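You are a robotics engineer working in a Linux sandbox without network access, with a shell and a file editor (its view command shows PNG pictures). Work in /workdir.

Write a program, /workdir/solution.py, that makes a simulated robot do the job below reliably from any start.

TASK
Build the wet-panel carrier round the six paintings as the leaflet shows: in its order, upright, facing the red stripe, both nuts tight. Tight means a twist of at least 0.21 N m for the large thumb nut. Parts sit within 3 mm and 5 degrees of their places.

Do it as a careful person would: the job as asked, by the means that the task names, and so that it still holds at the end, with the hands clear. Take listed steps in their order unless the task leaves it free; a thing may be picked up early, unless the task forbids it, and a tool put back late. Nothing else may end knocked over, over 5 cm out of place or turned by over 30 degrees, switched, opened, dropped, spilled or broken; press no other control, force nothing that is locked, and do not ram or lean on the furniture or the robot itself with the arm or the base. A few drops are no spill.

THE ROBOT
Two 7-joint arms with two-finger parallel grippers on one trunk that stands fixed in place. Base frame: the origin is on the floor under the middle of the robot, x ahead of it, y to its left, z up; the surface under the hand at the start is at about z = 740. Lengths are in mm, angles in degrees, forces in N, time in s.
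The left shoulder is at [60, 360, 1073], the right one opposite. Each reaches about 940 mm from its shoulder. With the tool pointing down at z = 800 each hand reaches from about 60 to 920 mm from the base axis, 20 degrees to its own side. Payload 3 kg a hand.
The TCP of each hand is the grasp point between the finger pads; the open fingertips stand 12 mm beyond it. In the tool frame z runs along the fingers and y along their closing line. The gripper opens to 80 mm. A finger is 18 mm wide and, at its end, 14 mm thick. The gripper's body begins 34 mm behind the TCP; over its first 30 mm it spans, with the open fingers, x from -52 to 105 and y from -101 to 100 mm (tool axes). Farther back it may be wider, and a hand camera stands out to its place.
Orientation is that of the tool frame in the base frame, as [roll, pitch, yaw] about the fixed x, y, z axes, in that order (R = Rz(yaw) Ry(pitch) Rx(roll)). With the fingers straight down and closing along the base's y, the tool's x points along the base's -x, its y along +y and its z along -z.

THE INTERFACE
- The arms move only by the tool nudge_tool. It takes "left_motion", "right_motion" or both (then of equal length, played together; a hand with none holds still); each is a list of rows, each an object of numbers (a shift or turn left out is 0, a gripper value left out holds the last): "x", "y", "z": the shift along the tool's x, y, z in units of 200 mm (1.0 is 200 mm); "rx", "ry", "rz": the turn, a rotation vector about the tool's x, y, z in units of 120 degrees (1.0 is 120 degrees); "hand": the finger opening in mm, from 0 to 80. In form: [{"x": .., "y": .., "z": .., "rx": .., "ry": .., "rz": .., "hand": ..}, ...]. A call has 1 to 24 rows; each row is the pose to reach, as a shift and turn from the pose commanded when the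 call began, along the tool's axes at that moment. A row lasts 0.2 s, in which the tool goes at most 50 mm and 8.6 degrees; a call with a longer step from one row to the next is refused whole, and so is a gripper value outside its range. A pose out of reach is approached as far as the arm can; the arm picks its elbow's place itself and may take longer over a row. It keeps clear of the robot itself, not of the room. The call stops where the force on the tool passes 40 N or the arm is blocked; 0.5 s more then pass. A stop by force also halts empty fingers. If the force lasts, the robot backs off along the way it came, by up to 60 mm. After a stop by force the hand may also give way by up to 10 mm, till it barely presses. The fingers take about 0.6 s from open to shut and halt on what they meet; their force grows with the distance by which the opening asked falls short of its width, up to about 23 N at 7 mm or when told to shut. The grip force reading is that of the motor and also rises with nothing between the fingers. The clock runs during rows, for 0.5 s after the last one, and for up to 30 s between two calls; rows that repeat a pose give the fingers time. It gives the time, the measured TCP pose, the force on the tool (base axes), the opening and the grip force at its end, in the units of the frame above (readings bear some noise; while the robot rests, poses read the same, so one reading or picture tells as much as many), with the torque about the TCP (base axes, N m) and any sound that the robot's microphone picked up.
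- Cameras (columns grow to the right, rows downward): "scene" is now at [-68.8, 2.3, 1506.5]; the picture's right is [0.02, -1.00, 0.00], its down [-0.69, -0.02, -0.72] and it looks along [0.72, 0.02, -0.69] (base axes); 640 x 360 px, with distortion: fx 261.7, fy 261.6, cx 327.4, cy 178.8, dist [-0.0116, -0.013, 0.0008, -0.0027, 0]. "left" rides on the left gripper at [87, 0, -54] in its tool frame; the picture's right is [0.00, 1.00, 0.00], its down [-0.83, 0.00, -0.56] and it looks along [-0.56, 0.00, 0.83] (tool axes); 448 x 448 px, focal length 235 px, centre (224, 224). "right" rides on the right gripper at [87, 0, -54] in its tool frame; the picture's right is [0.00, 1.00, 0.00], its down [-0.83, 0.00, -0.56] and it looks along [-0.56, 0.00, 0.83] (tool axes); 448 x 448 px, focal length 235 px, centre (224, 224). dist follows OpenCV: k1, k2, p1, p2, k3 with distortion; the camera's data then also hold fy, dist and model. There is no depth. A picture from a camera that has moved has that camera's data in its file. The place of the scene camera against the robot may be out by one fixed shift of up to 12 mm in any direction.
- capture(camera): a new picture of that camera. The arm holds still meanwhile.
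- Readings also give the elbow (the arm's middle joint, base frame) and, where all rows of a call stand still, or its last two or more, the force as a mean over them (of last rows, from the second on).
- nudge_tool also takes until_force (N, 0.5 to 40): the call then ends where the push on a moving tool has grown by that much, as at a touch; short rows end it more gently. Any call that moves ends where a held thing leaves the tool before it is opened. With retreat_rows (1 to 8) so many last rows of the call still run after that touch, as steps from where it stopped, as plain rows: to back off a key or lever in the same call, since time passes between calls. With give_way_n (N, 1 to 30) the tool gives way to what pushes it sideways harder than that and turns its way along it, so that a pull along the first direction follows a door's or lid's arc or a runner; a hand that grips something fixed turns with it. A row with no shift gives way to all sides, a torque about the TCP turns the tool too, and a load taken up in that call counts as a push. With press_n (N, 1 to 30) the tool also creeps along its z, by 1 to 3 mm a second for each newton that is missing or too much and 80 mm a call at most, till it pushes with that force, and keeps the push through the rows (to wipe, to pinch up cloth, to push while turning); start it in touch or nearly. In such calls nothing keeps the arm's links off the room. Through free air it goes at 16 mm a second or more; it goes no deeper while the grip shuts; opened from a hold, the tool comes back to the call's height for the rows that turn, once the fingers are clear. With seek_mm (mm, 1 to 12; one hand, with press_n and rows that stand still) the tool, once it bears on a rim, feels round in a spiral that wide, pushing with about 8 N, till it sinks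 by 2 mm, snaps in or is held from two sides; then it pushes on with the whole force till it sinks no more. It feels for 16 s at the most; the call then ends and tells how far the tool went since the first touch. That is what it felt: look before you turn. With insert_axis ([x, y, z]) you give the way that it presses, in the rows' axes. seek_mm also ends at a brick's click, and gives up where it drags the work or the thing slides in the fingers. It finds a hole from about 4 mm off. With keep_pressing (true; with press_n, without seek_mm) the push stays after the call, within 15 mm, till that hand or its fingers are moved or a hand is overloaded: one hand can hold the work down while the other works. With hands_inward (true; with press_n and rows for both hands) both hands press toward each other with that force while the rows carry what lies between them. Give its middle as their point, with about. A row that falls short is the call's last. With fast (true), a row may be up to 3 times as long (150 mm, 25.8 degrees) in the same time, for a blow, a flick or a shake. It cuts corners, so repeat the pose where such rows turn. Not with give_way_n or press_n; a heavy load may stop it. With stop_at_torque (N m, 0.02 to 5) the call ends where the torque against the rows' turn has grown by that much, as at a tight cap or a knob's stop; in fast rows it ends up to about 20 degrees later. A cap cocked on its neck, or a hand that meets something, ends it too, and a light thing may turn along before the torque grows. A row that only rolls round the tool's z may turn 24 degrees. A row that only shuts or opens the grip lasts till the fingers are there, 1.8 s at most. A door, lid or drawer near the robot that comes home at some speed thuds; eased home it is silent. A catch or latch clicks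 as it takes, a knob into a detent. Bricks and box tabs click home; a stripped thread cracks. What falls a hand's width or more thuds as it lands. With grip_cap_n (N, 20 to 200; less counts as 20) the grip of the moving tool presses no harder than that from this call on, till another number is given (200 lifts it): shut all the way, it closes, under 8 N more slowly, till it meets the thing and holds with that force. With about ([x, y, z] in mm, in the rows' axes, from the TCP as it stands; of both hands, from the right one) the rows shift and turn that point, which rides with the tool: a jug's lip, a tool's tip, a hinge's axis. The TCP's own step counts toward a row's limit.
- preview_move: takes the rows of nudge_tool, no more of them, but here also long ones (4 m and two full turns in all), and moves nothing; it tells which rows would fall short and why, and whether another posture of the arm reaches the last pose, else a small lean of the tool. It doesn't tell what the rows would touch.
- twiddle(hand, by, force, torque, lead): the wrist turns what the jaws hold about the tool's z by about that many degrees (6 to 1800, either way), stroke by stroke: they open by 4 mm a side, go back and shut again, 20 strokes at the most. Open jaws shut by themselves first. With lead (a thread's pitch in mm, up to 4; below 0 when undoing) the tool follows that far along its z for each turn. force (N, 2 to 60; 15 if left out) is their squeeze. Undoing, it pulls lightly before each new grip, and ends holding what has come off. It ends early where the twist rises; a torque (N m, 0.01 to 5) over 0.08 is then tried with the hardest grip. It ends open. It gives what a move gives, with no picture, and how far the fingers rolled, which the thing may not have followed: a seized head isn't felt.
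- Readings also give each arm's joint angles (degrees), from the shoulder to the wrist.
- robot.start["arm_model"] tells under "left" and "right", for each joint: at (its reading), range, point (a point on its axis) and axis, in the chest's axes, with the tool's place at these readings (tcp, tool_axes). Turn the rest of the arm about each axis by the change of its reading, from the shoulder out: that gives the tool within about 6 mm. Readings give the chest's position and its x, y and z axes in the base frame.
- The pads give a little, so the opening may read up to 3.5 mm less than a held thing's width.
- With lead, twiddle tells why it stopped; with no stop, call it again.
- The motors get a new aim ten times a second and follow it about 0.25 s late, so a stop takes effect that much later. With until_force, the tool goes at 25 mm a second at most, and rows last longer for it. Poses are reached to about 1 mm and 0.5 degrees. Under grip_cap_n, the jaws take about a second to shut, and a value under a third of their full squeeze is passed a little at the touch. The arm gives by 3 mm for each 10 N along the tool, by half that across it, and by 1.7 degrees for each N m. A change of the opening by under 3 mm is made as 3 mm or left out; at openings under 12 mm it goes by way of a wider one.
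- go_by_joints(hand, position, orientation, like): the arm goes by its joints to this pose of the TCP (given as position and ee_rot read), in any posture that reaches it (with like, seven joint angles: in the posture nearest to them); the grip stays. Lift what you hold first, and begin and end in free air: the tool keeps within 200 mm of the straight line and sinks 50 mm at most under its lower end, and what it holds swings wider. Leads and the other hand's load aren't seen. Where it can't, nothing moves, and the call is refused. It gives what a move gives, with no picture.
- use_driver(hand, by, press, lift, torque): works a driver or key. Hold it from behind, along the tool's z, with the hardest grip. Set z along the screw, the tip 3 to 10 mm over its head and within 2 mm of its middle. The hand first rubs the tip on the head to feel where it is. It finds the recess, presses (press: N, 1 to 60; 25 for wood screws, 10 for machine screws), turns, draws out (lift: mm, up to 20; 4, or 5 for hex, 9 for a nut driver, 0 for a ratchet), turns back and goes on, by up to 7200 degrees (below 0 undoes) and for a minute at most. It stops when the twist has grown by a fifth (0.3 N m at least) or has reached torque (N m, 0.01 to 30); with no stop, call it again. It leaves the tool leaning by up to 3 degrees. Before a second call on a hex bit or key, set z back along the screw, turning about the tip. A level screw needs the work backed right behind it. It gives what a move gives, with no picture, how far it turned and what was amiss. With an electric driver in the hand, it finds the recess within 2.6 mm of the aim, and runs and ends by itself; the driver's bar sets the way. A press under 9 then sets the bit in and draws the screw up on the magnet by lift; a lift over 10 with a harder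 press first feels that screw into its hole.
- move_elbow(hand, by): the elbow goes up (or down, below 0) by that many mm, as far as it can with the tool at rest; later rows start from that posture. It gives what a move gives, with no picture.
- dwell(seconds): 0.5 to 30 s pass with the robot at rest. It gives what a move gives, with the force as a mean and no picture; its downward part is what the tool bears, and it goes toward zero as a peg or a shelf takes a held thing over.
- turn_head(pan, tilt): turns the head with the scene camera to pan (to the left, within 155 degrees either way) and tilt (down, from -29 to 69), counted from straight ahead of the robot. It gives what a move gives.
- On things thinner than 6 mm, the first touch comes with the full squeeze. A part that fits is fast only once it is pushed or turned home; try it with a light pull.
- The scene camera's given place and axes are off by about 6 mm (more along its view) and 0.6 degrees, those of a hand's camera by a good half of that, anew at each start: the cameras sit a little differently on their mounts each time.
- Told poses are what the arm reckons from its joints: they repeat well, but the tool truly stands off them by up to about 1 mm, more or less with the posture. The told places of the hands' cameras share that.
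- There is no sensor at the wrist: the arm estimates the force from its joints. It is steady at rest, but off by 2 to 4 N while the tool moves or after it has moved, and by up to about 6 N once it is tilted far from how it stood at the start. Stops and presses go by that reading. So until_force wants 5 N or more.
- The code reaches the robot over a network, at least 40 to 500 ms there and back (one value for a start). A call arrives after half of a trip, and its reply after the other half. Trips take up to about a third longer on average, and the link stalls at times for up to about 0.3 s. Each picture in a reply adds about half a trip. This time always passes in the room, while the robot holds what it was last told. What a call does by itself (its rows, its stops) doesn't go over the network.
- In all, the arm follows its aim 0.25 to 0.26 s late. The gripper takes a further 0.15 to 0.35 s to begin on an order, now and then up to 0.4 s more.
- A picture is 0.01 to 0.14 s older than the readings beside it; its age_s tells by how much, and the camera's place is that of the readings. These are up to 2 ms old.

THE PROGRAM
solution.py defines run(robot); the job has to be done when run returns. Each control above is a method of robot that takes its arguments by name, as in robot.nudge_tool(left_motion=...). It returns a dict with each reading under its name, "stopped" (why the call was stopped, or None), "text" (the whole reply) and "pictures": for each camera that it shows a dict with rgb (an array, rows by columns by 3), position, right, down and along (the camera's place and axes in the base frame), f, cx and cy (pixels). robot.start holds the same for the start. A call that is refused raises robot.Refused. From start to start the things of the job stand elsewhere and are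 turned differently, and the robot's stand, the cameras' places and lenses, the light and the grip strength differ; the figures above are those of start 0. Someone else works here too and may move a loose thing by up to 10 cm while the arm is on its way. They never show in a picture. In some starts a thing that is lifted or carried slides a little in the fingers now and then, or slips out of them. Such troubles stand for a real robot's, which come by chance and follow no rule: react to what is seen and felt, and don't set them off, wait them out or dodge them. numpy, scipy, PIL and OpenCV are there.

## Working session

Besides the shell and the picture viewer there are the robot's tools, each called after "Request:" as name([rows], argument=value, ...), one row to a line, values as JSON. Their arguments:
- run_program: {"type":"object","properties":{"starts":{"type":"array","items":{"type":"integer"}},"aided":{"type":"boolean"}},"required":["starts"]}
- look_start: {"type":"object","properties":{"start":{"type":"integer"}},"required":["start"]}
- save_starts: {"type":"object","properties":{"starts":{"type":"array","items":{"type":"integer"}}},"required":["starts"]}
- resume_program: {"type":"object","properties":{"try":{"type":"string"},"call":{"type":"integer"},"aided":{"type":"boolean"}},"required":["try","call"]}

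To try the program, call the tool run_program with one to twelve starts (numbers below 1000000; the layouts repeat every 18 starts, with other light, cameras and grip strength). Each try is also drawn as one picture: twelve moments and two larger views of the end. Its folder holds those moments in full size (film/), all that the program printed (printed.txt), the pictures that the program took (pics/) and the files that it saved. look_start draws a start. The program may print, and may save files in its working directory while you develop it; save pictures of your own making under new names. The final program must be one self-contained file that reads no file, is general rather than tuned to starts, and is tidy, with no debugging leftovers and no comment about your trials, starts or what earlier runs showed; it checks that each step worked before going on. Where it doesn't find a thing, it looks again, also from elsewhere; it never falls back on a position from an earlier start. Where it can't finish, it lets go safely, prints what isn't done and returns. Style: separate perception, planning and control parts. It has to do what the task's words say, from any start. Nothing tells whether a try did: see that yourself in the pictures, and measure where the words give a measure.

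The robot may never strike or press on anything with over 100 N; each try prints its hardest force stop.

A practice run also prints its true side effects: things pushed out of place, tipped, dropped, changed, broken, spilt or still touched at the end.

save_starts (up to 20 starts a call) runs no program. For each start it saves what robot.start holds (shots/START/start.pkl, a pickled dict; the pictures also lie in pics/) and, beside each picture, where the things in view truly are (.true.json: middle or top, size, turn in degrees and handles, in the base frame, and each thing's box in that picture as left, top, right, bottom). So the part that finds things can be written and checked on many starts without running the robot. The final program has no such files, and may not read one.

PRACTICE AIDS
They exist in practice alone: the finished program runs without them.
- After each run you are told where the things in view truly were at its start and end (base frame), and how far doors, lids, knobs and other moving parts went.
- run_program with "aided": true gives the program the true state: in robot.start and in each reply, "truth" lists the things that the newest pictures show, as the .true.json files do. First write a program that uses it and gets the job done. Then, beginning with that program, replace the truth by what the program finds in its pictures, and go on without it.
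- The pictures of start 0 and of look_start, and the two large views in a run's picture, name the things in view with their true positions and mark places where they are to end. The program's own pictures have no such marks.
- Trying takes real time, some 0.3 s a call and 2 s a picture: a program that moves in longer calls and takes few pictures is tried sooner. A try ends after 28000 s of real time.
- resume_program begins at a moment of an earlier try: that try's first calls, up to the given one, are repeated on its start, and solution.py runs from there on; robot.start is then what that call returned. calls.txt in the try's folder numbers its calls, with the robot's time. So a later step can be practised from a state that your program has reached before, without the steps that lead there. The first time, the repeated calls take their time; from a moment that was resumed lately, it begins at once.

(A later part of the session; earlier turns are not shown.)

Request:
run_program(starts=[188,192,196,199,200,201,202,203,204,205,206,207], aided=true)

```text
start 188: the program ran to its end; ended at 1024 s after 676 calls; force stops 0; side effects: none; picture: runs/064_start188/film.png
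truly, at the start (base frame, mm): carrier floor middle [798.0, 53.0, 816.0], turned -175.0 degrees; grooved end wall middle [734.0, 507.0, 805.0], turned -107.0 degrees; plywood guard middle [684.0, 339.0, 763.0], turned -94.0 degrees; grooved end wall middle [706.0, -345.0, 805.0], turned 65.0 degrees; plywood guard middle [729.0, -156.0, 763.0], turned -88.0 degrees; landscape painting middle [829.0, -152.0, 795.0], turned -88.0 degrees; landscape painting middle [724.0, 336.0, 795.0], turned -94.0 degrees; landscape painting middle [889.0, -150.0, 795.0], turned -88.0 degrees; landscape painting middle [844.0, 327.0, 795.0], turned -94.0 degrees; landscape painting middle [769.0, -154.0, 795.0], turned -88.0 degrees; landscape painting middle [784.0, 332.0, 795.0], turned -94.0 degrees; clamping bar middle [563.0, 143.0, 746.0], turned -106.0 degrees; carrying handle middle [583.0, 481.0, 767.0], turned 88.0 degrees; large thumb nut middle [469.0, 74.0, 747.0], turned -99.0 degrees; large thumb nut middle [511.0, -41.0, 747.0], turned -62.0 degrees; slotted drying block middle [764.0, 333.0, 750.0], turned -94.0 degrees
truly, at the end (base frame, mm): carrier floor middle [677.0, 50.0, 816.0], turned -176.0 degrees; grooved end wall middle [755.0, 55.0, 804.0], turned -176.0 degrees; grooved end wall middle [599.0, 44.0, 804.0], turned 4.0 degrees; landscape painting middle [680.0, 4.0, 805.0], turned -176.0 degrees; landscape painting middle [676.0, 76.0, 805.0], turned -176.0 degrees; landscape painting middle [673.0, 95.0, 805.0], turned -176.0 degrees; clamping bar middle [677.0, 49.0, 865.0], turned 4.0 degrees; carrying handle middle [677.0, 50.0, 898.0], turned -176.0 degrees; large thumb nut middle [778.0, 56.0, 890.0], turned 82.0 degrees; large thumb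 nut middle [576.0, 43.0, 890.0], turned -103.0 degrees
Trouble: the bar isn't where it was
The carrier is built and both nuts are tight.

start 192: the program ran to its end; ended at 1221 s after 731 calls; force stops 0; side effects: none; picture: runs/064_start192/film.png
truly, at the start (base frame, mm): carrier floor middle [762.0, 163.0, 816.0], turned 175.0 degrees; grooved end wall middle [717.0, 547.0, 805.0], turned -102.0 degrees; plywood guard middle [625.0, 393.0, 763.0], turned -90.0 degrees; grooved end wall middle [701.0, -353.0, 805.0], turned 94.0 degrees; plywood guard middle [700.0, -119.0, 763.0], turned -96.0 degrees; landscape painting middle [799.0, -131.0, 795.0], turned -96.0 degrees; landscape painting middle [665.0, 393.0, 795.0], turned -90.0 degrees; landscape painting middle [859.0, -137.0, 795.0], turned -96.0 degrees; landscape painting middle [785.0, 393.0, 795.0], turned -90.0 degrees; landscape painting middle [740.0, -124.0, 795.0], turned -96.0 degrees; landscape painting middle [725.0, 393.0, 795.0], turned -90.0 degrees; clamping bar middle [564.0, 64.0, 746.0], turned 94.0 degrees; carrying handle middle [513.0, 368.0, 767.0], turned -96.0 degrees; large thumb nut middle [810.0, -283.0, 747.0], turned -125.0 degrees; large thumb nut middle [635.0, -33.0, 747.0], turned 6.0 degrees; slotted drying block middle [779.0, -128.0, 750.0], turned -96.0 degrees
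truly, at the end (base frame, mm): carrier floor middle [643.0, 115.0, 816.0], turned -174.0 degrees; grooved end wall middle [721.0, 122.0, 804.0], turned -174.0 degrees; plywood guard middle [638.0, 178.0, 773.0], turned -175.0 degrees; grooved end wall middle [566.0, 107.0, 804.0], turned 6.0 degrees; plywood guard middle [650.0, 52.0, 773.0], turned -175.0 degrees; landscape painting middle [648.0, 70.0, 805.0], turned -175.0 degrees; landscape painting middle [647.0, 88.0, 805.0], turned -175.0 degrees; landscape painting middle [643.0, 106.0, 805.0], turned -175.0 degrees; landscape painting middle [640.0, 142.0, 805.0], turned -175.0 degrees; landscape painting middle [638.0, 159.0, 805.0], turned -175.0 degrees; clamping bar middle [643.0, 115.0, 865.0], turned -175.0 degrees; carrying handle middle [643.0, 115.0, 898.0], turned 6.0 degrees; large thumb nut middle [543.0, 105.0, 890.0], turned -165.0 degrees; large thumb nut middle [744.0, 125.0, 890.0], turned 58.0 degrees
Trouble: the nut isn't where it was
The carrier is built and both nuts are tight.

start 196: the program ran to its end; ended at 1425 s after 965 calls; force stops 0; side effects: none; picture: runs/064_start196/film.png
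truly, at the start (base frame, mm): carrier floor middle [634.0, 46.0, 816.0], turned 61.0 degrees; grooved end wall middle [661.0, 486.0, 805.0], turned -111.0 degrees; plywood guard middle [443.0, 289.0, 763.0], turned -81.0 degrees; grooved end wall middle [573.0, -381.0, 805.0], turned 102.0 degrees; plywood guard middle [483.0, -195.0, 763.0], turned -91.0 degrees; landscape painting middle [583.0, -197.0, 795.0], turned -91.0 degrees; landscape painting middle [482.0, 295.0, 795.0], turned -81.0 degrees; landscape painting middle [643.0, -198.0, 795.0], turned -91.0 degrees; landscape painting middle [601.0, 315.0, 795.0], turned -81.0 degrees; landscape painting middle [523.0, -195.0, 795.0], turned -91.0 degrees; landscape painting middle [541.0, 305.0, 795.0], turned -81.0 degrees; clamping bar middle [384.0, -154.0, 746.0], turned -73.0 degrees; carrying handle middle [359.0, 224.0, 767.0], turned 75.0 degrees; large thumb nut middle [422.0, -309.0, 747.0], turned -121.0 degrees; large thumb nut middle [537.0, -314.0, 747.0], turned 87.0 degrees; slotted drying block middle [563.0, -196.0, 750.0], turned -91.0 degrees
truly, at the end (base frame, mm): carrier floor middle [634.0, 46.0, 816.0], turned 61.0 degrees; grooved end wall middle [595.0, -22.0, 804.0], turned 61.0 degrees; grooved end wall middle [672.0, 114.0, 804.0], turned -119.0 degrees; plywood guard middle [579.0, 76.0, 773.0], turned 61.0 degrees; landscape painting middle [594.0, 67.0, 805.0], turned 60.0 degrees; landscape painting middle [611.0, 60.0, 805.0], turned 60.0 degrees; landscape painting middle [625.0, 49.0, 805.0], turned 60.0 degrees; landscape painting middle [673.0, 23.0, 805.0], turned 60.0 degrees; clamping bar middle [634.0, 45.0, 865.0], turned -119.0 degrees; carrying handle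 middle [634.0, 45.0, 898.0], turned 61.0 degrees; large thumb nut middle [683.0, 134.0, 884.0], turned 73.0 degrees; large thumb nut middle [584.0, -42.0, 890.0], turned 53.0 degrees
Trouble: the left hand was stopped on its way
Trouble: the left hand was stopped on its way
Trouble: the right hand was stopped on its way
Trouble: a nut has gone down beside its rod
The carrier is built and both nuts are tight.

start 199: the program ran to its end; ended at 864 s after 577 calls; force stops 0; side effects: none; picture: runs/064_start199/film.png
truly, at the start (base frame, mm): carrier floor middle [658.0, 95.0, 816.0], turned 97.0 degrees; grooved end wall middle [660.0, 536.0, 805.0], turned -95.0 degrees; plywood guard middle [646.0, 385.0, 763.0], turned -85.0 degrees; grooved end wall middle [753.0, -344.0, 805.0], turned 73.0 degrees; plywood guard middle [559.0, -164.0, 763.0], turned -98.0 degrees; landscape painting middle [658.0, -177.0, 795.0], turned -98.0 degrees; landscape painting middle [686.0, 389.0, 795.0], turned -85.0 degrees; landscape painting middle [717.0, -185.0, 795.0], turned -98.0 degrees; landscape painting middle [805.0, 399.0, 795.0], turned -85.0 degrees; landscape painting middle [599.0, -170.0, 795.0], turned -98.0 degrees; landscape painting middle [745.0, 394.0, 795.0], turned -85.0 degrees; clamping bar middle [480.0, 116.0, 746.0], turned 78.0 degrees; carrying handle middle [501.0, 411.0, 767.0], turned -71.0 degrees; large thumb nut middle [830.0, 113.0, 747.0], turned -69.0 degrees; large thumb nut middle [820.0, -162.0, 747.0], turned 163.0 degrees; slotted drying block middle [725.0, 392.0, 750.0], turned -85.0 degrees
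truly, at the end (base frame, mm): carrier floor middle [658.0, 94.0, 816.0], turned 97.0 degrees; grooved end wall middle [668.0, 17.0, 804.0], turned 97.0 degrees; plywood guard middle [596.0, 87.0, 773.0], turned 97.0 degrees; grooved end wall middle [649.0, 172.0, 804.0], turned -83.0 degrees; plywood guard middle [721.0, 102.0, 773.0], turned -83.0 degrees; landscape painting middle [614.0, 89.0, 805.0], turned 97.0 degrees; landscape painting middle [631.0, 91.0, 805.0], turned 97.0 degrees; landscape painting middle [649.0, 93.0, 805.0], turned 97.0 degrees; landscape painting middle [668.0, 95.0, 805.0], turned 97.0 degrees; landscape painting middle [685.0, 96.0, 805.0], turned 97.0 degrees; landscape painting middle [703.0, 99.0, 805.0], turned 97.0 degrees; clamping bar middle [659.0, 94.0, 865.0], turned 97.0 degrees; carrying handle middle [658.0, 94.0, 898.0], turned -83.0 degrees; large thumb nut middle [646.0, 194.0, 890.0], turned 119.0 degrees; large thumb nut middle [670.0, -6.0, 890.0], turned -99.0 degrees
The carrier is built and both nuts are tight.

start 200: the program ran to its end; ended at 1555 s after 676 calls; force stops 0; side effects: none; picture: runs/064_start200/film.png
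truly, at the start (base frame, mm): carrier floor middle [723.0, 98.0, 816.0], turned -75.0 degrees; grooved end wall middle [749.0, 513.0, 805.0], turned -84.0 degrees; plywood guard middle [646.0, 388.0, 763.0], turned -96.0 degrees; grooved end wall middle [795.0, -314.0, 805.0], turned 79.0 degrees; plywood guard middle [651.0, -197.0, 763.0], turned -64.0 degrees; landscape painting middle [741.0, -153.0, 795.0], turned -64.0 degrees; landscape painting middle [686.0, 384.0, 795.0], turned -96.0 degrees; landscape painting middle [795.0, -127.0, 795.0], turned -64.0 degrees; landscape painting middle [805.0, 371.0, 795.0], turned -96.0 degrees; landscape painting middle [687.0, -179.0, 795.0], turned -64.0 degrees; landscape painting middle [745.0, 377.0, 795.0], turned -96.0 degrees; clamping bar middle [561.0, 181.0, 746.0], turned -96.0 degrees; carrying handle middle [536.0, 543.0, 767.0], turned 96.0 degrees; large thumb nut middle [514.0, 10.0, 747.0], turned 165.0 degrees; large thumb nut middle [647.0, -348.0, 747.0], turned 27.0 degrees; slotted drying block middle [726.0, 379.0, 750.0], turned -96.0 degrees
truly, at the end (base frame, mm): carrier floor middle [663.0, 73.0, 816.0], turned -99.0 degrees; grooved end wall middle [652.0, 8.0, 810.0], turned 82.0 degrees; plywood guard middle [646.0, 388.0, 763.0], turned -96.0 degrees; grooved end wall middle [479.0, 97.0, 748.0], turned 179.0 degrees; plywood guard middle [651.0, -197.0, 763.0], turned -64.0 degrees; landscape painting middle [741.0, -153.0, 795.0], turned -64.0 degrees; landscape painting middle [686.0, 384.0, 795.0], turned -96.0 degrees; landscape painting middle [795.0, -127.0, 795.0], turned -64.0 degrees; landscape painting middle [805.0, 371.0, 795.0], turned -96.0 degrees; landscape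 painting middle [687.0, -179.0, 795.0], turned -64.0 degrees; landscape painting middle [745.0, 377.0, 795.0], turned -96.0 degrees; clamping bar middle [566.0, 265.0, 746.0], turned 180.0 degrees; carrying handle middle [536.0, 543.0, 767.0], turned 96.0 degrees; large thumb nut middle [514.0, 10.0, 747.0], turned 165.0 degrees; large thumb nut middle [647.0, -348.0, 747.0], turned 27.0 degrees
Trouble: the right hand was stopped on its way
Trouble: the fingers met something at the wall
Trouble: the fingers met something at the wall
Trouble: the fingers met something at the wall
Trouble: the fingers met something at the wall
Trouble: the fingers met something at the wall
Not done: wall, guard, purple painting, blue painting, green painting, yellow painting, orange painting, red painting, bar, handle, nut, tightening the nuts

start 201: the program ran to its end; ended at 846 s after 604 calls; force stops 0; side effects: none; picture: runs/064_start201/film.png
truly, at the start (base frame, mm): carrier floor middle [631.0, 11.0, 816.0], turned 9.0 degrees; grooved end wall middle [589.0, 406.0, 805.0], turned -77.0 degrees; plywood guard middle [553.0, 224.0, 763.0], turned -81.0 degrees; grooved end wall middle [513.0, -439.0, 805.0], turned 66.0 degrees; plywood guard middle [567.0, -238.0, 763.0], turned -81.0 degrees; landscape painting middle [666.0, -222.0, 795.0], turned -81.0 degrees; landscape painting middle [593.0, 230.0, 795.0], turned -81.0 degrees; landscape painting middle [725.0, -213.0, 795.0], turned -81.0 degrees; landscape painting middle [712.0, 248.0, 795.0], turned -81.0 degrees; landscape painting middle [607.0, -232.0, 795.0], turned -81.0 degrees; landscape painting middle [652.0, 239.0, 795.0], turned -81.0 degrees; clamping bar middle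 [433.0, -4.0, 746.0], turned -92.0 degrees; carrying handle middle [471.0, 300.0, 767.0], turned 88.0 degrees; large thumb nut middle [508.0, -143.0, 747.0], turned 0.0 degrees; large thumb nut middle [629.0, -510.0, 747.0], turned 38.0 degrees; slotted drying block middle [633.0, 236.0, 750.0], turned -81.0 degrees
truly, at the end (base frame, mm): carrier floor middle [630.0, 10.0, 816.0], turned 9.0 degrees; grooved end wall middle [707.0, 22.0, 804.0], turned -171.0 degrees; grooved end wall middle [554.0, -2.0, 804.0], turned 9.0 degrees; landscape painting middle [624.0, 54.0, 805.0], turned 9.0 degrees; landscape painting middle [626.0, 37.0, 805.0], turned 9.0 degrees; landscape painting middle [634.0, -17.0, 805.0], turned 9.0 degrees; landscape painting middle [638.0, -35.0, 805.0], turned 9.0 degrees; clamping bar middle [630.0, 9.0, 865.0], turned -171.0 degrees; carrying handle middle [630.0, 9.0, 898.0], turned 9.0 degrees; large thumb nut middle [730.0, 25.0, 890.0], turned 54.0 degrees; large thumb nut middle [531.0, -6.0, 890.0], turned 47.0 degrees; mortised block middle [513.0, -439.0, 748.0], turned -114.0 degrees
The carrier is built and both nuts are tight.

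start 202: the program ran to its end; ended at 1017 s after 675 calls; force stops 0; side effects: none; picture: runs/064_start202/film.png
truly, at the start (base frame, mm): carrier floor middle [781.0, 146.0, 816.0], turned -102.0 degrees; grooved end wall middle [711.0, 580.0, 805.0], turned -113.0 degrees; plywood guard middle [682.0, 405.0, 763.0], turned -74.0 degrees; grooved end wall middle [777.0, -272.0, 805.0], turned 87.0 degrees; plywood guard middle [606.0, -149.0, 763.0], turned -70.0 degrees; landscape painting middle [700.0, -114.0, 795.0], turned -70.0 degrees; landscape painting middle [720.0, 416.0, 795.0], turned -74.0 degrees; landscape painting middle [756.0, -94.0, 795.0], turned -70.0 degrees; landscape painting middle [835.0, 449.0, 795.0], turned -74.0 degrees; landscape painting middle [643.0, -135.0, 795.0], turned -70.0 degrees; landscape painting middle [778.0, 433.0, 795.0], turned -74.0 degrees; clamping bar middle [549.0, 131.0, 746.0], turned 90.0 degrees; carrying handle middle [485.0, 363.0, 767.0], turned -88.0 degrees; large thumb nut middle [638.0, 179.0, 747.0], turned -124.0 degrees; large thumb nut middle [883.0, -158.0, 747.0], turned 98.0 degrees; slotted drying block middle [681.0, -121.0, 750.0], turned -70.0 degrees
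truly, at the end (base frame, mm): carrier floor middle [641.0, 121.0, 816.0], turned -141.0 degrees; grooved end wall middle [702.0, 170.0, 804.0], turned -141.0 degrees; plywood guard middle [680.0, 72.0, 773.0], turned -141.0 degrees; grooved end wall middle [579.0, 73.0, 804.0], turned 39.0 degrees; plywood guard middle [601.0, 171.0, 773.0], turned -141.0 degrees; landscape painting middle [668.0, 87.0, 805.0], turned -141.0 degrees; landscape painting middle [657.0, 100.0, 805.0], turned -141.0 degrees; landscape painting middle [645.0, 114.0, 805.0], turned -141.0 degrees; landscape painting middle [634.0, 128.0, 805.0], turned -141.0 degrees; landscape painting middle [624.0, 143.0, 805.0], turned -141.0 degrees; landscape painting middle [612.0, 157.0, 805.0], turned -142.0 degrees; clamping bar middle [640.0, 121.0, 865.0], turned 38.0 degrees; carrying handle middle [641.0, 122.0, 898.0], turned 39.0 degrees; large thumb nut middle [720.0, 184.0, 890.0], turned 96.0 degrees; large thumb nut middle [562.0, 58.0, 890.0], turned -40.0 degrees
The carrier is built and both nuts are tight.

start 203: the program ran to its end; ended at 893 s after 601 calls; force stops 0; side effects: none; picture: runs/064_start203/film.png
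truly, at the start (base frame, mm): carrier floor middle [729.0, 33.0, 816.0], turned -177.0 degrees; grooved end wall middle [694.0, 482.0, 805.0], turned -97.0 degrees; plywood guard middle [674.0, 332.0, 763.0], turned -93.0 degrees; grooved end wall middle [806.0, -361.0, 805.0], turned 92.0 degrees; plywood guard middle [748.0, -196.0, 763.0], turned -86.0 degrees; landscape painting middle [847.0, -189.0, 795.0], turned -86.0 degrees; landscape painting middle [714.0, 330.0, 795.0], turned -93.0 degrees; landscape painting middle [907.0, -184.0, 795.0], turned -86.0 degrees; landscape painting middle [834.0, 323.0, 795.0], turned -93.0 degrees; landscape painting middle [788.0, -193.0, 795.0], turned -86.0 degrees; landscape painting middle [774.0, 326.0, 795.0], turned -93.0 degrees; clamping bar middle [520.0, -121.0, 746.0], turned -77.0 degrees; carrying handle middle [615.0, 281.0, 767.0], turned -93.0 degrees; large thumb nut middle [549.0, 183.0, 747.0], turned -10.0 degrees; large thumb nut middle [542.0, 76.0, 747.0], turned -165.0 degrees; slotted drying block middle [827.0, -190.0, 750.0], turned -86.0 degrees
truly, at the end (base frame, mm): carrier floor middle [688.0, 34.0, 816.0], turned -176.0 degrees; grooved end wall middle [766.0, 40.0, 804.0], turned -176.0 degrees; grooved end wall middle [610.0, 29.0, 804.0], turned 4.0 degrees; plywood guard middle [684.0, 98.0, 773.0], turned -176.0 degrees; landscape painting middle [691.0, -10.0, 805.0], turned -176.0 degrees; landscape painting middle [690.0, 7.0, 805.0], turned -176.0 degrees; landscape painting middle [688.0, 44.0, 805.0], turned -176.0 degrees; landscape painting middle [687.0, 61.0, 805.0], turned -176.0 degrees; landscape painting middle [685.0, 80.0, 805.0], turned -176.0 degrees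; clamping bar middle [688.0, 34.0, 865.0], turned 4.0 degrees; carrying handle middle [688.0, 35.0, 898.0], turned 4.0 degrees; large thumb nut middle [789.0, 41.0, 890.0], turned 81.0 degrees; large thumb nut middle [588.0, 28.0, 890.0], turned 154.0 degrees
The carrier is built and both nuts are tight.

start 204: the program ran to its end; ended at 1001 s after 600 calls; force stops 0; side effects: none; picture: runs/064_start204/film.png
truly, at the start (base frame, mm): carrier floor middle [642.0, 29.0, 816.0], turned 4.0 degrees; grooved end wall middle [632.0, 439.0, 805.0], turned -54.0 degrees; plywood guard middle [687.0, 234.0, 763.0], turned -100.0 degrees; grooved end wall middle [702.0, -440.0, 805.0], turned 100.0 degrees; plywood guard middle [472.0, -198.0, 763.0], turned -97.0 degrees; landscape painting middle [571.0, -209.0, 795.0], turned -97.0 degrees; landscape painting middle [727.0, 228.0, 795.0], turned -100.0 degrees; landscape painting middle [631.0, -216.0, 795.0], turned -97.0 degrees; landscape painting middle [845.0, 208.0, 795.0], turned -100.0 degrees; landscape painting middle [512.0, -202.0, 795.0], turned -97.0 degrees; landscape painting middle [786.0, 218.0, 795.0], turned -100.0 degrees; clamping bar middle [450.0, 63.0, 746.0], turned -91.0 degrees; carrying handle middle [511.0, 276.0, 767.0], turned 93.0 degrees; large thumb nut middle [583.0, -368.0, 747.0], turned 123.0 degrees; large thumb nut middle [814.0, -307.0, 747.0], turned -82.0 degrees; slotted drying block middle [766.0, 221.0, 750.0], turned -100.0 degrees
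truly, at the end (base frame, mm): carrier floor middle [641.0, 6.0, 816.0], turned -7.0 degrees; grooved end wall middle [718.0, -3.0, 804.0], turned 173.0 degrees; grooved end wall middle [564.0, 15.0, 804.0], turned -7.0 degrees; landscape painting middle [646.0, 51.0, 805.0], turned -7.0 degrees; landscape painting middle [644.0, 33.0, 805.0], turned -7.0 degrees; landscape painting middle [637.0, -21.0, 805.0], turned -7.0 degrees; landscape painting middle [635.0, -39.0, 805.0], turned -7.0 degrees; clamping bar middle [641.0, 5.0, 865.0], turned 173.0 degrees; carrying handle middle [641.0, 6.0, 898.0], turned -7.0 degrees; large thumb nut middle [541.0, 18.0, 890.0], turned 116.0 degrees; large thumb nut middle [741.0, -7.0, 890.0], turned 50.0 degrees
The carrier is built and both nuts are tight.

start 205: the program ran to its end; ended at 1145 s after 590 calls; force stops 0; side effects: none; picture: runs/064_start205/film.png
truly, at the start (base frame, mm): carrier floor middle [737.0, 54.0, 816.0], turned -173.0 degrees; grooved end wall middle [713.0, 529.0, 805.0], turned -89.0 degrees; plywood guard middle [730.0, 319.0, 763.0], turned -59.0 degrees; grooved end wall middle [661.0, -354.0, 805.0], turned 111.0 degrees; plywood guard middle [681.0, -185.0, 763.0], turned -90.0 degrees; landscape painting middle [781.0, -184.0, 795.0], turned -90.0 degrees; landscape painting middle [764.0, 339.0, 795.0], turned -59.0 degrees; landscape painting middle [841.0, -184.0, 795.0], turned -90.0 degrees; landscape painting middle [867.0, 401.0, 795.0], turned -59.0 degrees; landscape painting middle [721.0, -184.0, 795.0], turned -90.0 degrees; landscape painting middle [816.0, 370.0, 795.0], turned -59.0 degrees; clamping bar middle [560.0, 100.0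, 746.0], turned -90.0 degrees; carrying handle middle [497.0, 198.0, 767.0], turned 95.0 degrees; large thumb nut middle [577.0, -146.0, 747.0], turned 17.0 degrees; large thumb nut middle [492.0, -283.0, 747.0], turned -7.0 degrees; slotted drying block middle [798.0, 360.0, 750.0], turned -59.0 degrees
truly, at the end (base frame, mm): carrier floor middle [655.0, 30.0, 816.0], turned -173.0 degrees; grooved end wall middle [578.0, 21.0, 804.0], turned 7.0 degrees; plywood guard middle [710.0, 307.0, 763.0], turned -59.0 degrees; grooved end wall middle [732.0, 38.0, 804.0], turned -173.0 degrees; plywood guard middle [516.0, -244.0, 742.0], turned -87.0 degrees; landscape painting middle [781.0, -184.0, 795.0], turned -90.0 degrees; landscape painting middle [746.0, 329.0, 795.0], turned -59.0 degrees; landscape painting middle [841.0, -184.0, 795.0], turned -90.0 degrees; landscape painting middle [847.0, 389.0, 795.0], turned -59.0 degrees; landscape painting middle [721.0, -184.0, 795.0], turned -90.0 degrees; landscape painting middle [796.0, 358.0, 795.0], turned -59.0 degrees; clamping bar middle [607.0, 265.0, 746.0], turned -90.0 degrees; carrying handle middle [481.0, 190.0, 767.0], turned 90.0 degrees; large thumb nut middle [577.0, -146.0, 747.0], turned 17.0 degrees; large thumb nut middle [492.0, -283.0, 747.0], turned -7.0 degrees
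Trouble: the right hand was stopped on its way
Trouble: the fingers missed the guard
Trouble: the guard lies where it can't be had
Trouble: the guard lies where it can't be had
Trouble: the guard isn't where it was
Trouble: the guard lies where it can't be had
Not done: guard, purple painting, blue painting, green painting, yellow painting, orange painting, red painting, bar, handle, nut, tightening the nuts

start 206: the program ran to its end; ended at 941 s after 629 calls; force stops 0; side effects: none; picture: runs/064_start206/film.png
truly, at the start (base frame, mm): carrier floor middle [798.0, 53.0, 816.0], turned -175.0 degrees; grooved end wall middle [734.0, 507.0, 805.0], turned -107.0 degrees; plywood guard middle [684.0, 339.0, 763.0], turned -94.0 degrees; grooved end wall middle [706.0, -345.0, 805.0], turned 65.0 degrees; plywood guard middle [729.0, -156.0, 763.0], turned -88.0 degrees; landscape painting middle [829.0, -152.0, 795.0], turned -88.0 degrees; landscape painting middle [724.0, 336.0, 795.0], turned -94.0 degrees; landscape painting middle [889.0, -150.0, 795.0], turned -88.0 degrees; landscape painting middle [844.0, 327.0, 795.0], turned -94.0 degrees; landscape painting middle [769.0, -154.0, 795.0], turned -88.0 degrees; landscape painting middle [784.0, 332.0, 795.0], turned -94.0 degrees; clamping bar middle [563.0, 143.0, 746.0], turned -106.0 degrees; carrying handle middle [583.0, 481.0, 767.0], turned 88.0 degrees; large thumb nut middle [469.0, 74.0, 747.0], turned -99.0 degrees; large thumb nut middle [511.0, -41.0, 747.0], turned -62.0 degrees; slotted drying block middle [764.0, 333.0, 750.0], turned -94.0 degrees
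truly, at the end (base frame, mm): carrier floor middle [678.0, 53.0, 816.0], turned -176.0 degrees; grooved end wall middle [756.0, 58.0, 804.0], turned -176.0 degrees; grooved end wall middle [600.0, 48.0, 804.0], turned 4.0 degrees; landscape painting middle [681.0, 7.0, 805.0], turned -176.0 degrees; landscape painting middle [676.0, 80.0, 805.0], turned -176.0 degrees; landscape painting middle [674.0, 98.0, 805.0], turned -176.0 degrees; clamping bar middle [678.0, 53.0, 865.0], turned 4.0 degrees; carrying handle middle [678.0, 53.0, 898.0], turned -176.0 degrees; large thumb nut middle [779.0, 60.0, 890.0], turned 85.0 degrees; large thumb nut middle [577.0, 46.0, 890.0], turned -102.0 degrees
The carrier is built and both nuts are tight.

start 207: the program ran to its end; ended at 978 s after 555 calls; force stops 0; side effects: none; picture: runs/064_start207/film.png
truly, at the start (base frame, mm): carrier floor middle [662.0, 31.0, 816.0], turned -91.0 degrees; grooved end wall middle [565.0, 448.0, 805.0], turned -97.0 degrees; plywood guard middle [529.0, 310.0, 763.0], turned -102.0 degrees; grooved end wall middle [575.0, -429.0, 805.0], turned 72.0 degrees; plywood guard middle [564.0, -289.0, 763.0], turned -77.0 degrees; landscape painting middle [661.0, -267.0, 795.0], turned -77.0 degrees; landscape painting middle [568.0, 301.0, 795.0], turned -102.0 degrees; landscape painting middle [720.0, -253.0, 795.0], turned -77.0 degrees; landscape painting middle [685.0, 276.0, 795.0], turned -102.0 degrees; landscape painting middle [603.0, -280.0, 795.0], turned -77.0 degrees; landscape painting middle [627.0, 289.0, 795.0], turned -102.0 degrees; clamping bar middle [491.0, -45.0, 746.0], turned 111.0 degrees; carrying handle middle [453.0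, 239.0, 767.0], turned -88.0 degrees; large thumb nut middle [478.0, -205.0, 747.0], turned 178.0 degrees; large thumb nut middle [776.0, -386.0, 747.0], turned -111.0 degrees; slotted drying block middle [642.0, -271.0, 750.0], turned -77.0 degrees
truly, at the end (base frame, mm): carrier floor middle [664.0, 31.0, 816.0], turned -91.0 degrees; grooved end wall middle [666.0, 109.0, 804.0], turned -91.0 degrees; plywood guard middle [601.0, 32.0, 773.0], turned -92.0 degrees; grooved end wall middle [662.0, -47.0, 804.0], turned 89.0 degrees; landscape painting middle [709.0, 30.0, 805.0], turned -92.0 degrees; landscape painting middle [691.0, 30.0, 805.0], turned -91.0 degrees; landscape painting middle [655.0, 30.0, 805.0], turned -91.0 degrees; landscape painting middle [637.0, 31.0, 805.0], turned -91.0 degrees; landscape painting middle [619.0, 31.0, 805.0], turned -91.0 degrees; clamping bar middle [664.0, 31.0, 865.0], turned -91.0 degrees; carrying handle middle [664.0, 31.0, 898.0], turned 88.0 degrees; large thumb nut middle [666.0, 132.0, 890.0], turned 132.0 degrees; large thumb nut middle [661.0, -70.0, 890.0], turned -65.0 degrees
The carrier is built and both nuts are tight.
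```

```bash
cd /workdir; cat dev/n.sh; dev/n.sh 064 200 | cut -c1-260 | head -80
```

```text
#!/bin/bash
# notes of run $1 (start $2), optional grep pattern $3
f=$(ls -d /workdir/runs/$(printf %03d $1)_start$2* | tail -1)
grep '^N' $f/log.txt | sed -e 's/^N //' -e 's/  */ /g' -e 's/np.float64//g' -e 's/\[ /[/g' -e 's/ \]/]/g' | grep -E "${3:-.}"ls: cannot access '/workdir/runs/052_start200*': No such file or directory
grep: /log.txt: No such file or directory
```

```bash
cd /workdir; dev/n.sh 064 205 | cut -c1-260 | tail -60
```

```text
ls: cannot access '/workdir/runs/052_start205*': No such file or directory
grep: /log.txt: No such file or directory
```

View /workdir/runs/064_start200/film.png

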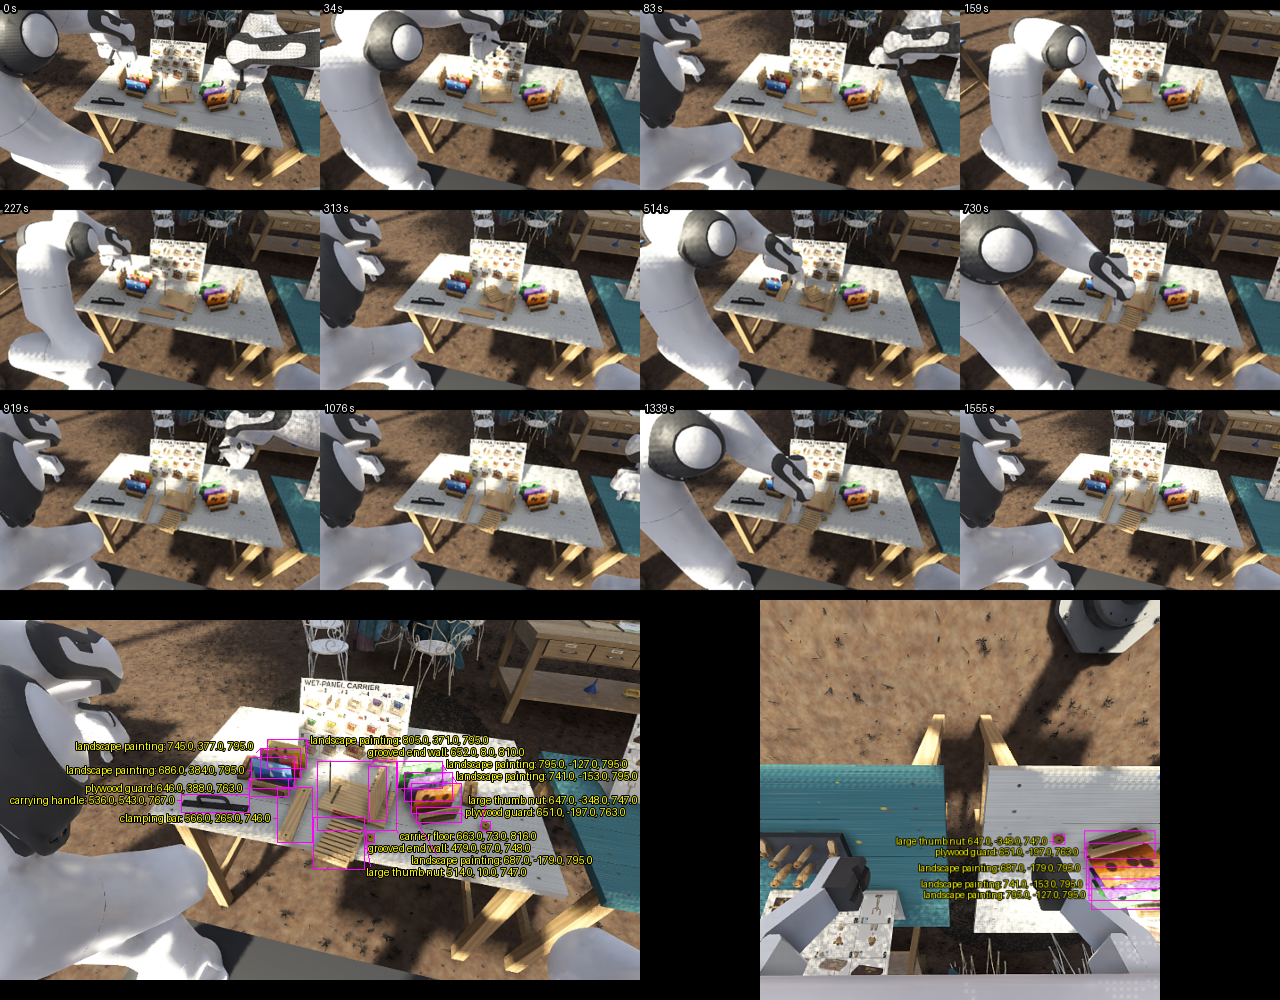

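```bash
cd /workdir; dev/n.sh 64 200 | cut -c1-240 | grep -v '^hold\|^over\|^floor' | head -90
```

```text
survey [] floor 0.8 rack 0.8 rack 0.74 handle 0.83 bar 0.87 stand 0.73 stand 0.76 nut 0.76 nut 0.73 [np.float32(0.4), np.float32(0.54)] leaflet 0.62
 [('floor', 725, 98, -75), ('rack', 727, 380, -96), ('rack', 724, -162, -64), ('handle', 537, 544, 96), ('bar', 563, 180, 84), ('stand', 795, -314, 79), ('stand', 750, 514, -84), ('nut', 648, -349, 0), ('nut', 515, 10, 0), ('leaflet', 969, 
plan [('bar', [-39, 10, 6]), ('floor', [-60, -25, -25])]
sight bar base [0.2 -0.2 0.] own [0.9 65.29] T d[-2.1 0.4 0.] yaw 0.1 tilt 0
along bar 0.9
lowered bar -0.7 0.1
sight bar base [0.5 -0.6 -0.4] own [0.92 65.33] T d[-1.8 -0.6 0.] yaw 0.4 tilt 0
sight floor base [-0.5 -1.6 -0.] own [0.88 161.05] T d[-0.1 0.4 -0.5] yaw 0.4 tilt 0
sight floor base [0.4 -1.1 0.3] own [0.9 161.69] T d[0.4 0.8 -0.5] yaw -0.1 tilt 0
sight floor base [-0.2 0.1 0.] own [0.89 161.17] T d[0.3 0.6 -0.5] yaw -0.1 tilt 0
sight floor base [0.6 0.7 -0.4] own [0.89 161.76] T d[1.2 0.4 -0.5] yaw 0.2 tilt 0
== choice wall left 0.4 (90, 0) call 108
sight wall base [-0.5 -0.6 -0.1] own [-0.1 -0.4 0. 0. 0. -0.] [0.81 68.77] T d[-0.5 -1.4 -0.5] yaw -0.1 tilt 0
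lowered wall -0.2 0.3
seat wall [(0.9, [-0.4, 0.0]), (0.8, [-0.4, 0.0]), (0.35, [19.4, -1.2])]
confirm wall -0.4 T d[-0.8 1.2 -0.5] yaw 0.1 tilt 0
== choice wall right 0.4 (90, 0) call 136
sight wall base [-0. -0.3 -0.] own [-0.2 0.2 0. 0. 0. 0.] [0.83 69.53] T d[0.1 0.4 -0.5] yaw 0.0 tilt 0
held wall k 5 [0.65 0.82] [-0.5 15.9 0.2] T d[0.2 0.1 -0.4] yaw 0.4 tilt 0
!!!! trouble the right hand was stopped on its way ['assemble', 'seat_wall', 'reach', 'travel', 'swing']
fallen wall True views 12 None [715. 117. 763.] tilt 90 [(359, 0.91), (354, 0.91)] [] T d[-1.7 0.7 0.3] yaw -53.0 tilt 90
survey [] ['floor', (0.76)] ['rack', (0.85)] ['rack', (0.81)] ['handle', (0.81)] ['bar', (0.86)] ['stand', (0.89)] ['stand', (0.91)] ['nut', (0.82)] ['nut', (0.77)]
 [('floor', 665, 73, -99), ('rack', 728, 379, -96), ('rack', 724, -162, -64), ('handle', 537, 543, 96), ('bar', 525, 190, 90), ('stand', 795, -316, 79), ('wall', 745, 78, 25), ('stand', 750, 514, -84), ('nut', 648, -349, 0), ('nut', 515, 10
fallen wall True views 4 None [714. 118. 763.] tilt 90 [(677, 0.89), (677, 0.89)] [] T d[-1.3 0.2 -0.1] yaw 46.9 tilt 90
== rescue call 223 Chore bar
sight bar base [-0. -0.3 0.1] own [0.97 59.22] T d[-1.7 -0.6 0.] yaw 0.5 tilt 0
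along bar 0.7
lowered bar 0.0 0.0
sight bar base [0.5 -0.2 -0.1] own [0.91 67.86] T d[-0.8 0.2 0.] yaw 0.1 tilt 0
fallen wall True views 4 None [714. 118. 763.] tilt 90 [(605, 0.84), (605, 0.84)] [] T d[-1.2 0.2 -0.4] yaw 65.4 tilt 90
== rescue call 269 Push ('left', 14, array([567., 93., 763.]), (-36.0))
fallen wall True views 4 None [612. 91. 763.] tilt 90 [(666, 0.87), (608, 0.83)] [] T d[-1.4 0.2 -0.5] yaw -76.4 tilt 90
== rescue call 305 Push ('left', 12, array([473., 92., 763.]), (-12.0))
fallen wall True views 4 None [502. 92. 748.] tilt 90 [(646, 0.88), (575, 0.84)] [] T d[-2. 0.7 -0.] yaw -80.9 tilt 90
== rescue call 338 Push ('left', 3, array([473., 97., 748.]), (0.0))
fallen wall True views 4 None [481. 96. 748.] tilt 90 [(703, 0.89), (618, 0.85)] [] T d[-1.5 0.5 -0.] yaw -75.3 tilt 90
== rescue call 362 Carry ('left', '(528.25 -159.91 749.00 | yaw -150.00 p 0.00 r 0.00)')
!!!! trouble the fingers met something at the wall ['recover', 'carry']
fallen wall True views 12 None [480. 96. 748.] tilt 90 [(594, 0.94), (594, 0.94)] [] T d[-1.3 0.8 -0.] yaw 8.4 tilt 90
survey [] ['floor', (0.79)] ['bar', (0.68)] ['nut', (0.88)] ['floor', (0.73)] ['bar', (0.67)] ['nut', (0.87)] ['floor', (0.46)] ['bar', (0.69)] ['nut', (0.75)] ['floor', (0.57)] ['bar', (0.67)] ['nut', (0.81)] ['floor', (0.58)] ['bar', (0.6
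 [('floor', 665, 73, -99), ('rack', 727, 379, -96), ('rack', 724, -162, -64), ('handle', 538, 543, 96), ('bar', 567, 265, 0), ('stand', 795, -316, 79), ('wall', 472, 47, -9), ('stand', 750, 514, -84), ('nut', 648, -348, 0), ('nut', 515, 10,
fallen wall True views 4 None [481. 96. 748.] tilt 90 [(661, 0.86), (661, 0.86)] [] T d[-1.6 0.7 -0.] yaw -81.2 tilt 90
== rescue call 438 Carry ('left', '(528.25 -159.91 749.00 | yaw -150.00 p 0.00 r 0.00)')
!!!! trouble the fingers met something at the wall ['recover', 'carry']
fallen wall True views 12 None [480. 96. 748.] tilt 90 [(574, 0.93), (574, 0.93)] [] T d[-1.3 0.8 -0.] yaw 12.1 tilt 90
survey [] ['floor', (0.57)] ['bar', (0.62)] ['nut', (0.68)] ['floor', (0.62)] ['rack', (0.85)] ['rack', (0.81)] ['handle', (0.86)] ['bar', (0.77)] ['stand', (0.87)] ['stand', (0.89)] ['nut', (0.81)] ['nut', (0.74)]
 [('floor', 665, 73, -99), ('rack', 728, 379, -96), ('rack', 724, -162, -64), ('handle', 538, 543, 96), ('bar', 567, 265, 0), ('stand', 795, -315, 79), ('wall', 472, 47, -13), ('stand', 751, 514, -84), ('nut', 648, -348, 0), ('nut', 515, 10
fallen wall True views 4 None [481. 96. 748.] tilt 90 [(721, 0.9), (721, 0.9)] [] T d[-1.5 0.6 -0.] yaw -80.7 tilt 90
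== rescue call 514 Carry ('left', '(528.25 -159.91 749.00 | yaw -150.00 p 0.00 r 0.00)')
!!!! trouble the fingers met something at the wall ['recover', 'carry']
fallen wall True views 12 None [480. 96. 748.] tilt 90 [(563, 0.92), (563, 0.92)] [] T d[-1.4 0.8 -0.] yaw 14.4 tilt 90
survey [] ['floor', (0.57)] ['bar', (0.65)] ['nut', (0.64)] ['floor', (0.62)] ['rack', (0.86)] ['rack', (0.8)] ['handle', (0.84)] ['bar', (0.77)] ['stand', (0.87)] ['stand', (0.88)] ['nut', (0.79)] ['nut', (0.76)]
 [('floor', 665, 73, -99), ('rack', 727, 379, -96), ('rack', 724, -162, -64), ('handle', 537, 543, 96), ('bar', 567, 265, 0), ('stand', 795, -316, 79), ('wall', 472, 47, -15), ('stand', 750, 514, -84), ('nut', 647, -349, 0), ('nut', 515, 10
fallen wall True views 4 None [481. 96. 748.] tilt 90 [(717, 0.9), (717, 0.9)] [] T d[-1.8 0.6 -0.] yaw -84.0 tilt 90
== rescue call 590 Carry ('left', '(528.25 -159.91 749.00 | yaw -150.00 p 0.00 r 0.00)')
!!!! trouble the fingers met something at the wall ['recover', 'carry']
fallen wall True views 12 None [480. 96. 748.] tilt 90 [(571, 0.93), (571, 0.93)] [] T d[-1.5 0.9 -0.] yaw 6.0 tilt 90
survey [] ['floor', (0.56)] ['bar', (0.57)] ['nut', (0.68)] ['floor', (0.62)] ['rack', (0.86)] ['rack', (0.79)] ['handle', (0.84)] ['bar', (0.77)] ['stand', (0.88)] ['stand', (0.89)] ['nut', (0.81)] ['nut', (0.72)]
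 [('floor', 665, 73, -99), ('rack', 728, 379, -96), ('rack', 724, -162, -64), ('handle', 538, 543, 96), ('bar', 568, 265, 0), ('stand', 795, -316, 79), ('wall', 472, 47, -7), ('stand', 751, 514, -84), ('nut', 648, -349, 0), ('nut', 515, 10,
fallen wall True views 4 None [481. 97. 748.] tilt 90 [(682, 0.88), (682, 0.88)] [] T d[-1.8 0.5 -0.] yaw -88.5 tilt 90
== rescue call 666 Carry ('left', '(528.25 -159.91 749.00 | yaw -150.00 p 0.00 r 0.00)')
!!!! trouble the fingers met something at the wall ['recover', 'carry']
```

```bash
cd /workdir; dev/n.sh 64 205 | cut -c1-240 | tail -42
```

```text
hold wall k 0 [0.77 0.77] [-0.7 0.7 0.3] T d[-1.2 -0.5 0.2] yaw -0.2 tilt 0
over wall [-0.6 0.1 1. 0.2 0.2 0.3] 0.77 base [0.6 -0.1 -0.] T d[-1. -0.6 0.5] yaw -0.2 tilt 0
hold wall k 0 [0.83 0.83] [-0.9 0.9 0.7] T d[-1. -0.9 1.5] yaw -0.1 tilt 0
over wall [-0.9 0.2 0.9 0.2 0.7 0.1] 0.83 base [0.4 0. -0.] T d[-0.8 -0.9 1.5] yaw -0.1 tilt 0
lowered wall -1.0 0.3
seat wall [(0.89, [-0.2, -0.0]), (0.79, [-0.2, -0.0]), (0.35, [24.8, 0.9])]
confirm wall 0.1 T d[-0.8 -0.7 -0.5] yaw 0.4 tilt 0
== choice guard right 3.2 (0, 1.5) call 220
perch [557.3 -233.6] -74.9
sight guard base [0.3 -0.8 -0.] own [-0.2 -0. 0. 0.2 0. -0.] [0.87 27.58] T d[0.7 -0.6 0.] yaw -0.0 tilt 0
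hold guard k 0 [0.75 0.75] [-0. -0. -0.] T d[0.6 -0.3 0.2] yaw -0.3 tilt 0
hold guard k 0 [0.78 0.78] [-0. 0. -0.] T d[-0.7 -1. 0.2] yaw -0.1 tilt 0
held guard k 1 [0.63 0.68] [-1.5 -0.5 0.] T d[-0.3 0.3 -0.3] yaw -0.0 tilt 0
!!!! trouble the right hand was stopped on its way ['assemble', 'seat_panel', 'reach', 'travel', 'move']
fallen guard True views 12 None [701. -199. 758.] tilt 90 [(53, 0.76), (44, 0.66)] [array([-0.06, -0. , -0.06, -0.])] T d[-142.9 -35.7 0.] yaw 13.8 tilt 0
survey [] ['floor', (0.81)] ['rack', (0.86)] ['rack', (0.82)] ['handle', (0.84)] ['bar', (0.85)] ['stand', (0.91)] ['stand', (0.93)] ['nut', (0.84)] ['nut', (0.77)]
 [('floor', 655, 30, -174), ('rack', 780, 349, -59), ('rack', 761, -184, -90), ('guard', 683, -199, -90), ('handle', 481, 191, 90), ('bar', 608, 266, 90), ('stand', 661, -354, 111), ('stand', 714, 531, -89), ('nut', 492, -283, 0), ('nut', 5
fallen guard True views 4 None [624. -173. 759.] tilt 24 [(24, 0.59), (21, 0.57)] [array([0.89, 0.85, -0.89, -0.97])] T d[-65.7 -62.2 -1.1] yaw 14.3 tilt 0
== rescue call 317 Carry ('right', '(547.33 -218.59 740.00 | yaw 140.00 p 0.00 r 0.00)')
!!!! trouble the fingers missed the guard ['recover', 'carry']
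fallen guard True views 12 None [701. -169. 758.] tilt 90 [(36, 0.75), (34, 0.63)] [array([-0.08, -0.05, -0.04, 0.05])] T d[-142.7 -65.8 -0.2] yaw 14.1 tilt 0
survey [] ['rack', (0.83)] ['stand', (0.88)] ['nut', (0.8)] ['nut', (0.69)] ['floor', (0.81)] ['rack', (0.85)] ['rack', (0.82)] ['handle', (0.86)] ['bar', (0.85)] ['stand', (0.92)] ['stand', (0.94)] ['nut', (0.85)] ['nut', (0.81)]
 [('floor', 655, 30, -174), ('rack', 780, 349, -59), ('rack', 761, -184, -90), ('guard', 719, -169, -90), ('handle', 481, 191, 90), ('bar', 608, 266, 90), ('stand', 661, -354, 111), ('stand', 714, 531, -89), ('nut', 492, -283, 0), ('nut', 5
fallen guard True views 4 None [623. -214. 758.] tilt 24 [(31, 0.62), (30, 0.61)] [array([0.94, 0.86, -0.94, -0.98])] T d[-65.2 -20.6 -0.3] yaw 14.1 tilt 0
== rescue call 393 NoneType None
!!!! trouble the guard lies where it can't be had ['recover']
fallen guard True views 4 None [587. -250. 749.] tilt 60 [(15, 0.55), (14, 0.54)] [array([0.55, 0.44, -0.55, -0.56])] T d[-28.6 15.2 9.2] yaw -0.3 tilt 0
== rescue call 411 NoneType None
!!!! trouble the guard lies where it can't be had ['recover']
fallen guard True views 12 None [701. -199. 758.] tilt 90 [(47, 0.77), (46, 0.76)] [array([0.06, -0.05, -0.06, -0.06])] T d[-142.8 -35.5 -0.3] yaw 13.9 tilt 0
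survey [] ['floor', (0.81)] ['rack', (0.8)] ['stand', (0.85)] ['nut', (0.76)] ['rack', (0.72)] ['stand', (0.89)] ['nut', (0.77)] ['nut', (0.77)] ['floor', (0.81)] ['rack', (0.86)] ['rack', (0.82)] ['handle', (0.85)] ['bar', (0.84)] ['stand'
 [('floor', 655, 30, -174), ('rack', 780, 349, -59), ('rack', 761, -184, -90), ('guard', 719, -199, -90), ('handle', 481, 191, 90), ('bar', 608, 266, 90), ('stand', 661, -354, 111), ('stand', 714, 531, -89), ('nut', 492, -283, 0), ('nut', 5
fallen guard True views 4 None [617. -144. 739.] tilt 90 [(44, 0.72), (29, 0.61)] [array([-0.05, -0.05, -0.07, 0.05])] T d[-58.9 -90.7 19.1] yaw 14.3 tilt 0
== rescue call 481 Push ('right', 14, array([556., -278., 739.]), (-12.0))
fallen guard False views 4 None [556. -278. 739.] tilt 90 [(14, 0.56), (9, 0.54)] [] T d[-39.7 33.6 3.1] yaw 15.3 tilt 90
!!!! trouble the guard isn't where it was ['recover', 'inspect']
fallen guard True views 12 None [701. -200. 758.] tilt 90 [(48, 0.78), (48, 0.77)] [array([0.07, -0.05, -0.07, -0.07])] T d[-184.8 -44.3 -16.4] yaw 2.9 tilt 90
survey [] ['rack', (0.84)] ['stand', (0.88)] ['nut', (0.84)] ['nut', (0.71)] ['rack', (0.77)] ['stand', (0.88)] ['nut', (0.81)] ['nut', (0.75)] ['floor', (0.81)] ['rack', (0.85)] ['rack', (0.81)] ['handle', (0.85)] ['bar', (0.85)] ['stand',
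 [('floor', 655, 30, -174), ('rack', 780, 349, -59), ('rack', 761, -184, -90), ('guard', 719, -200, -90), ('handle', 481, 191, 90), ('bar', 608, 266, 90), ('stand', 661, -354, 111), ('stand', 714, 531, -89), ('nut', 492, -283, 0), ('nut', 5
fallen guard True views 4 None [623. -199. 759.] tilt 27 [(28, 0.6), (28, 0.59)] [array([0.92, 0.83, -0.92, -0.95])] T d[-107. -45.2 -17.5] yaw 3.2 tilt 90
== rescue call 586 NoneType None
!!!! trouble the guard lies where it can't be had ['recover']
```

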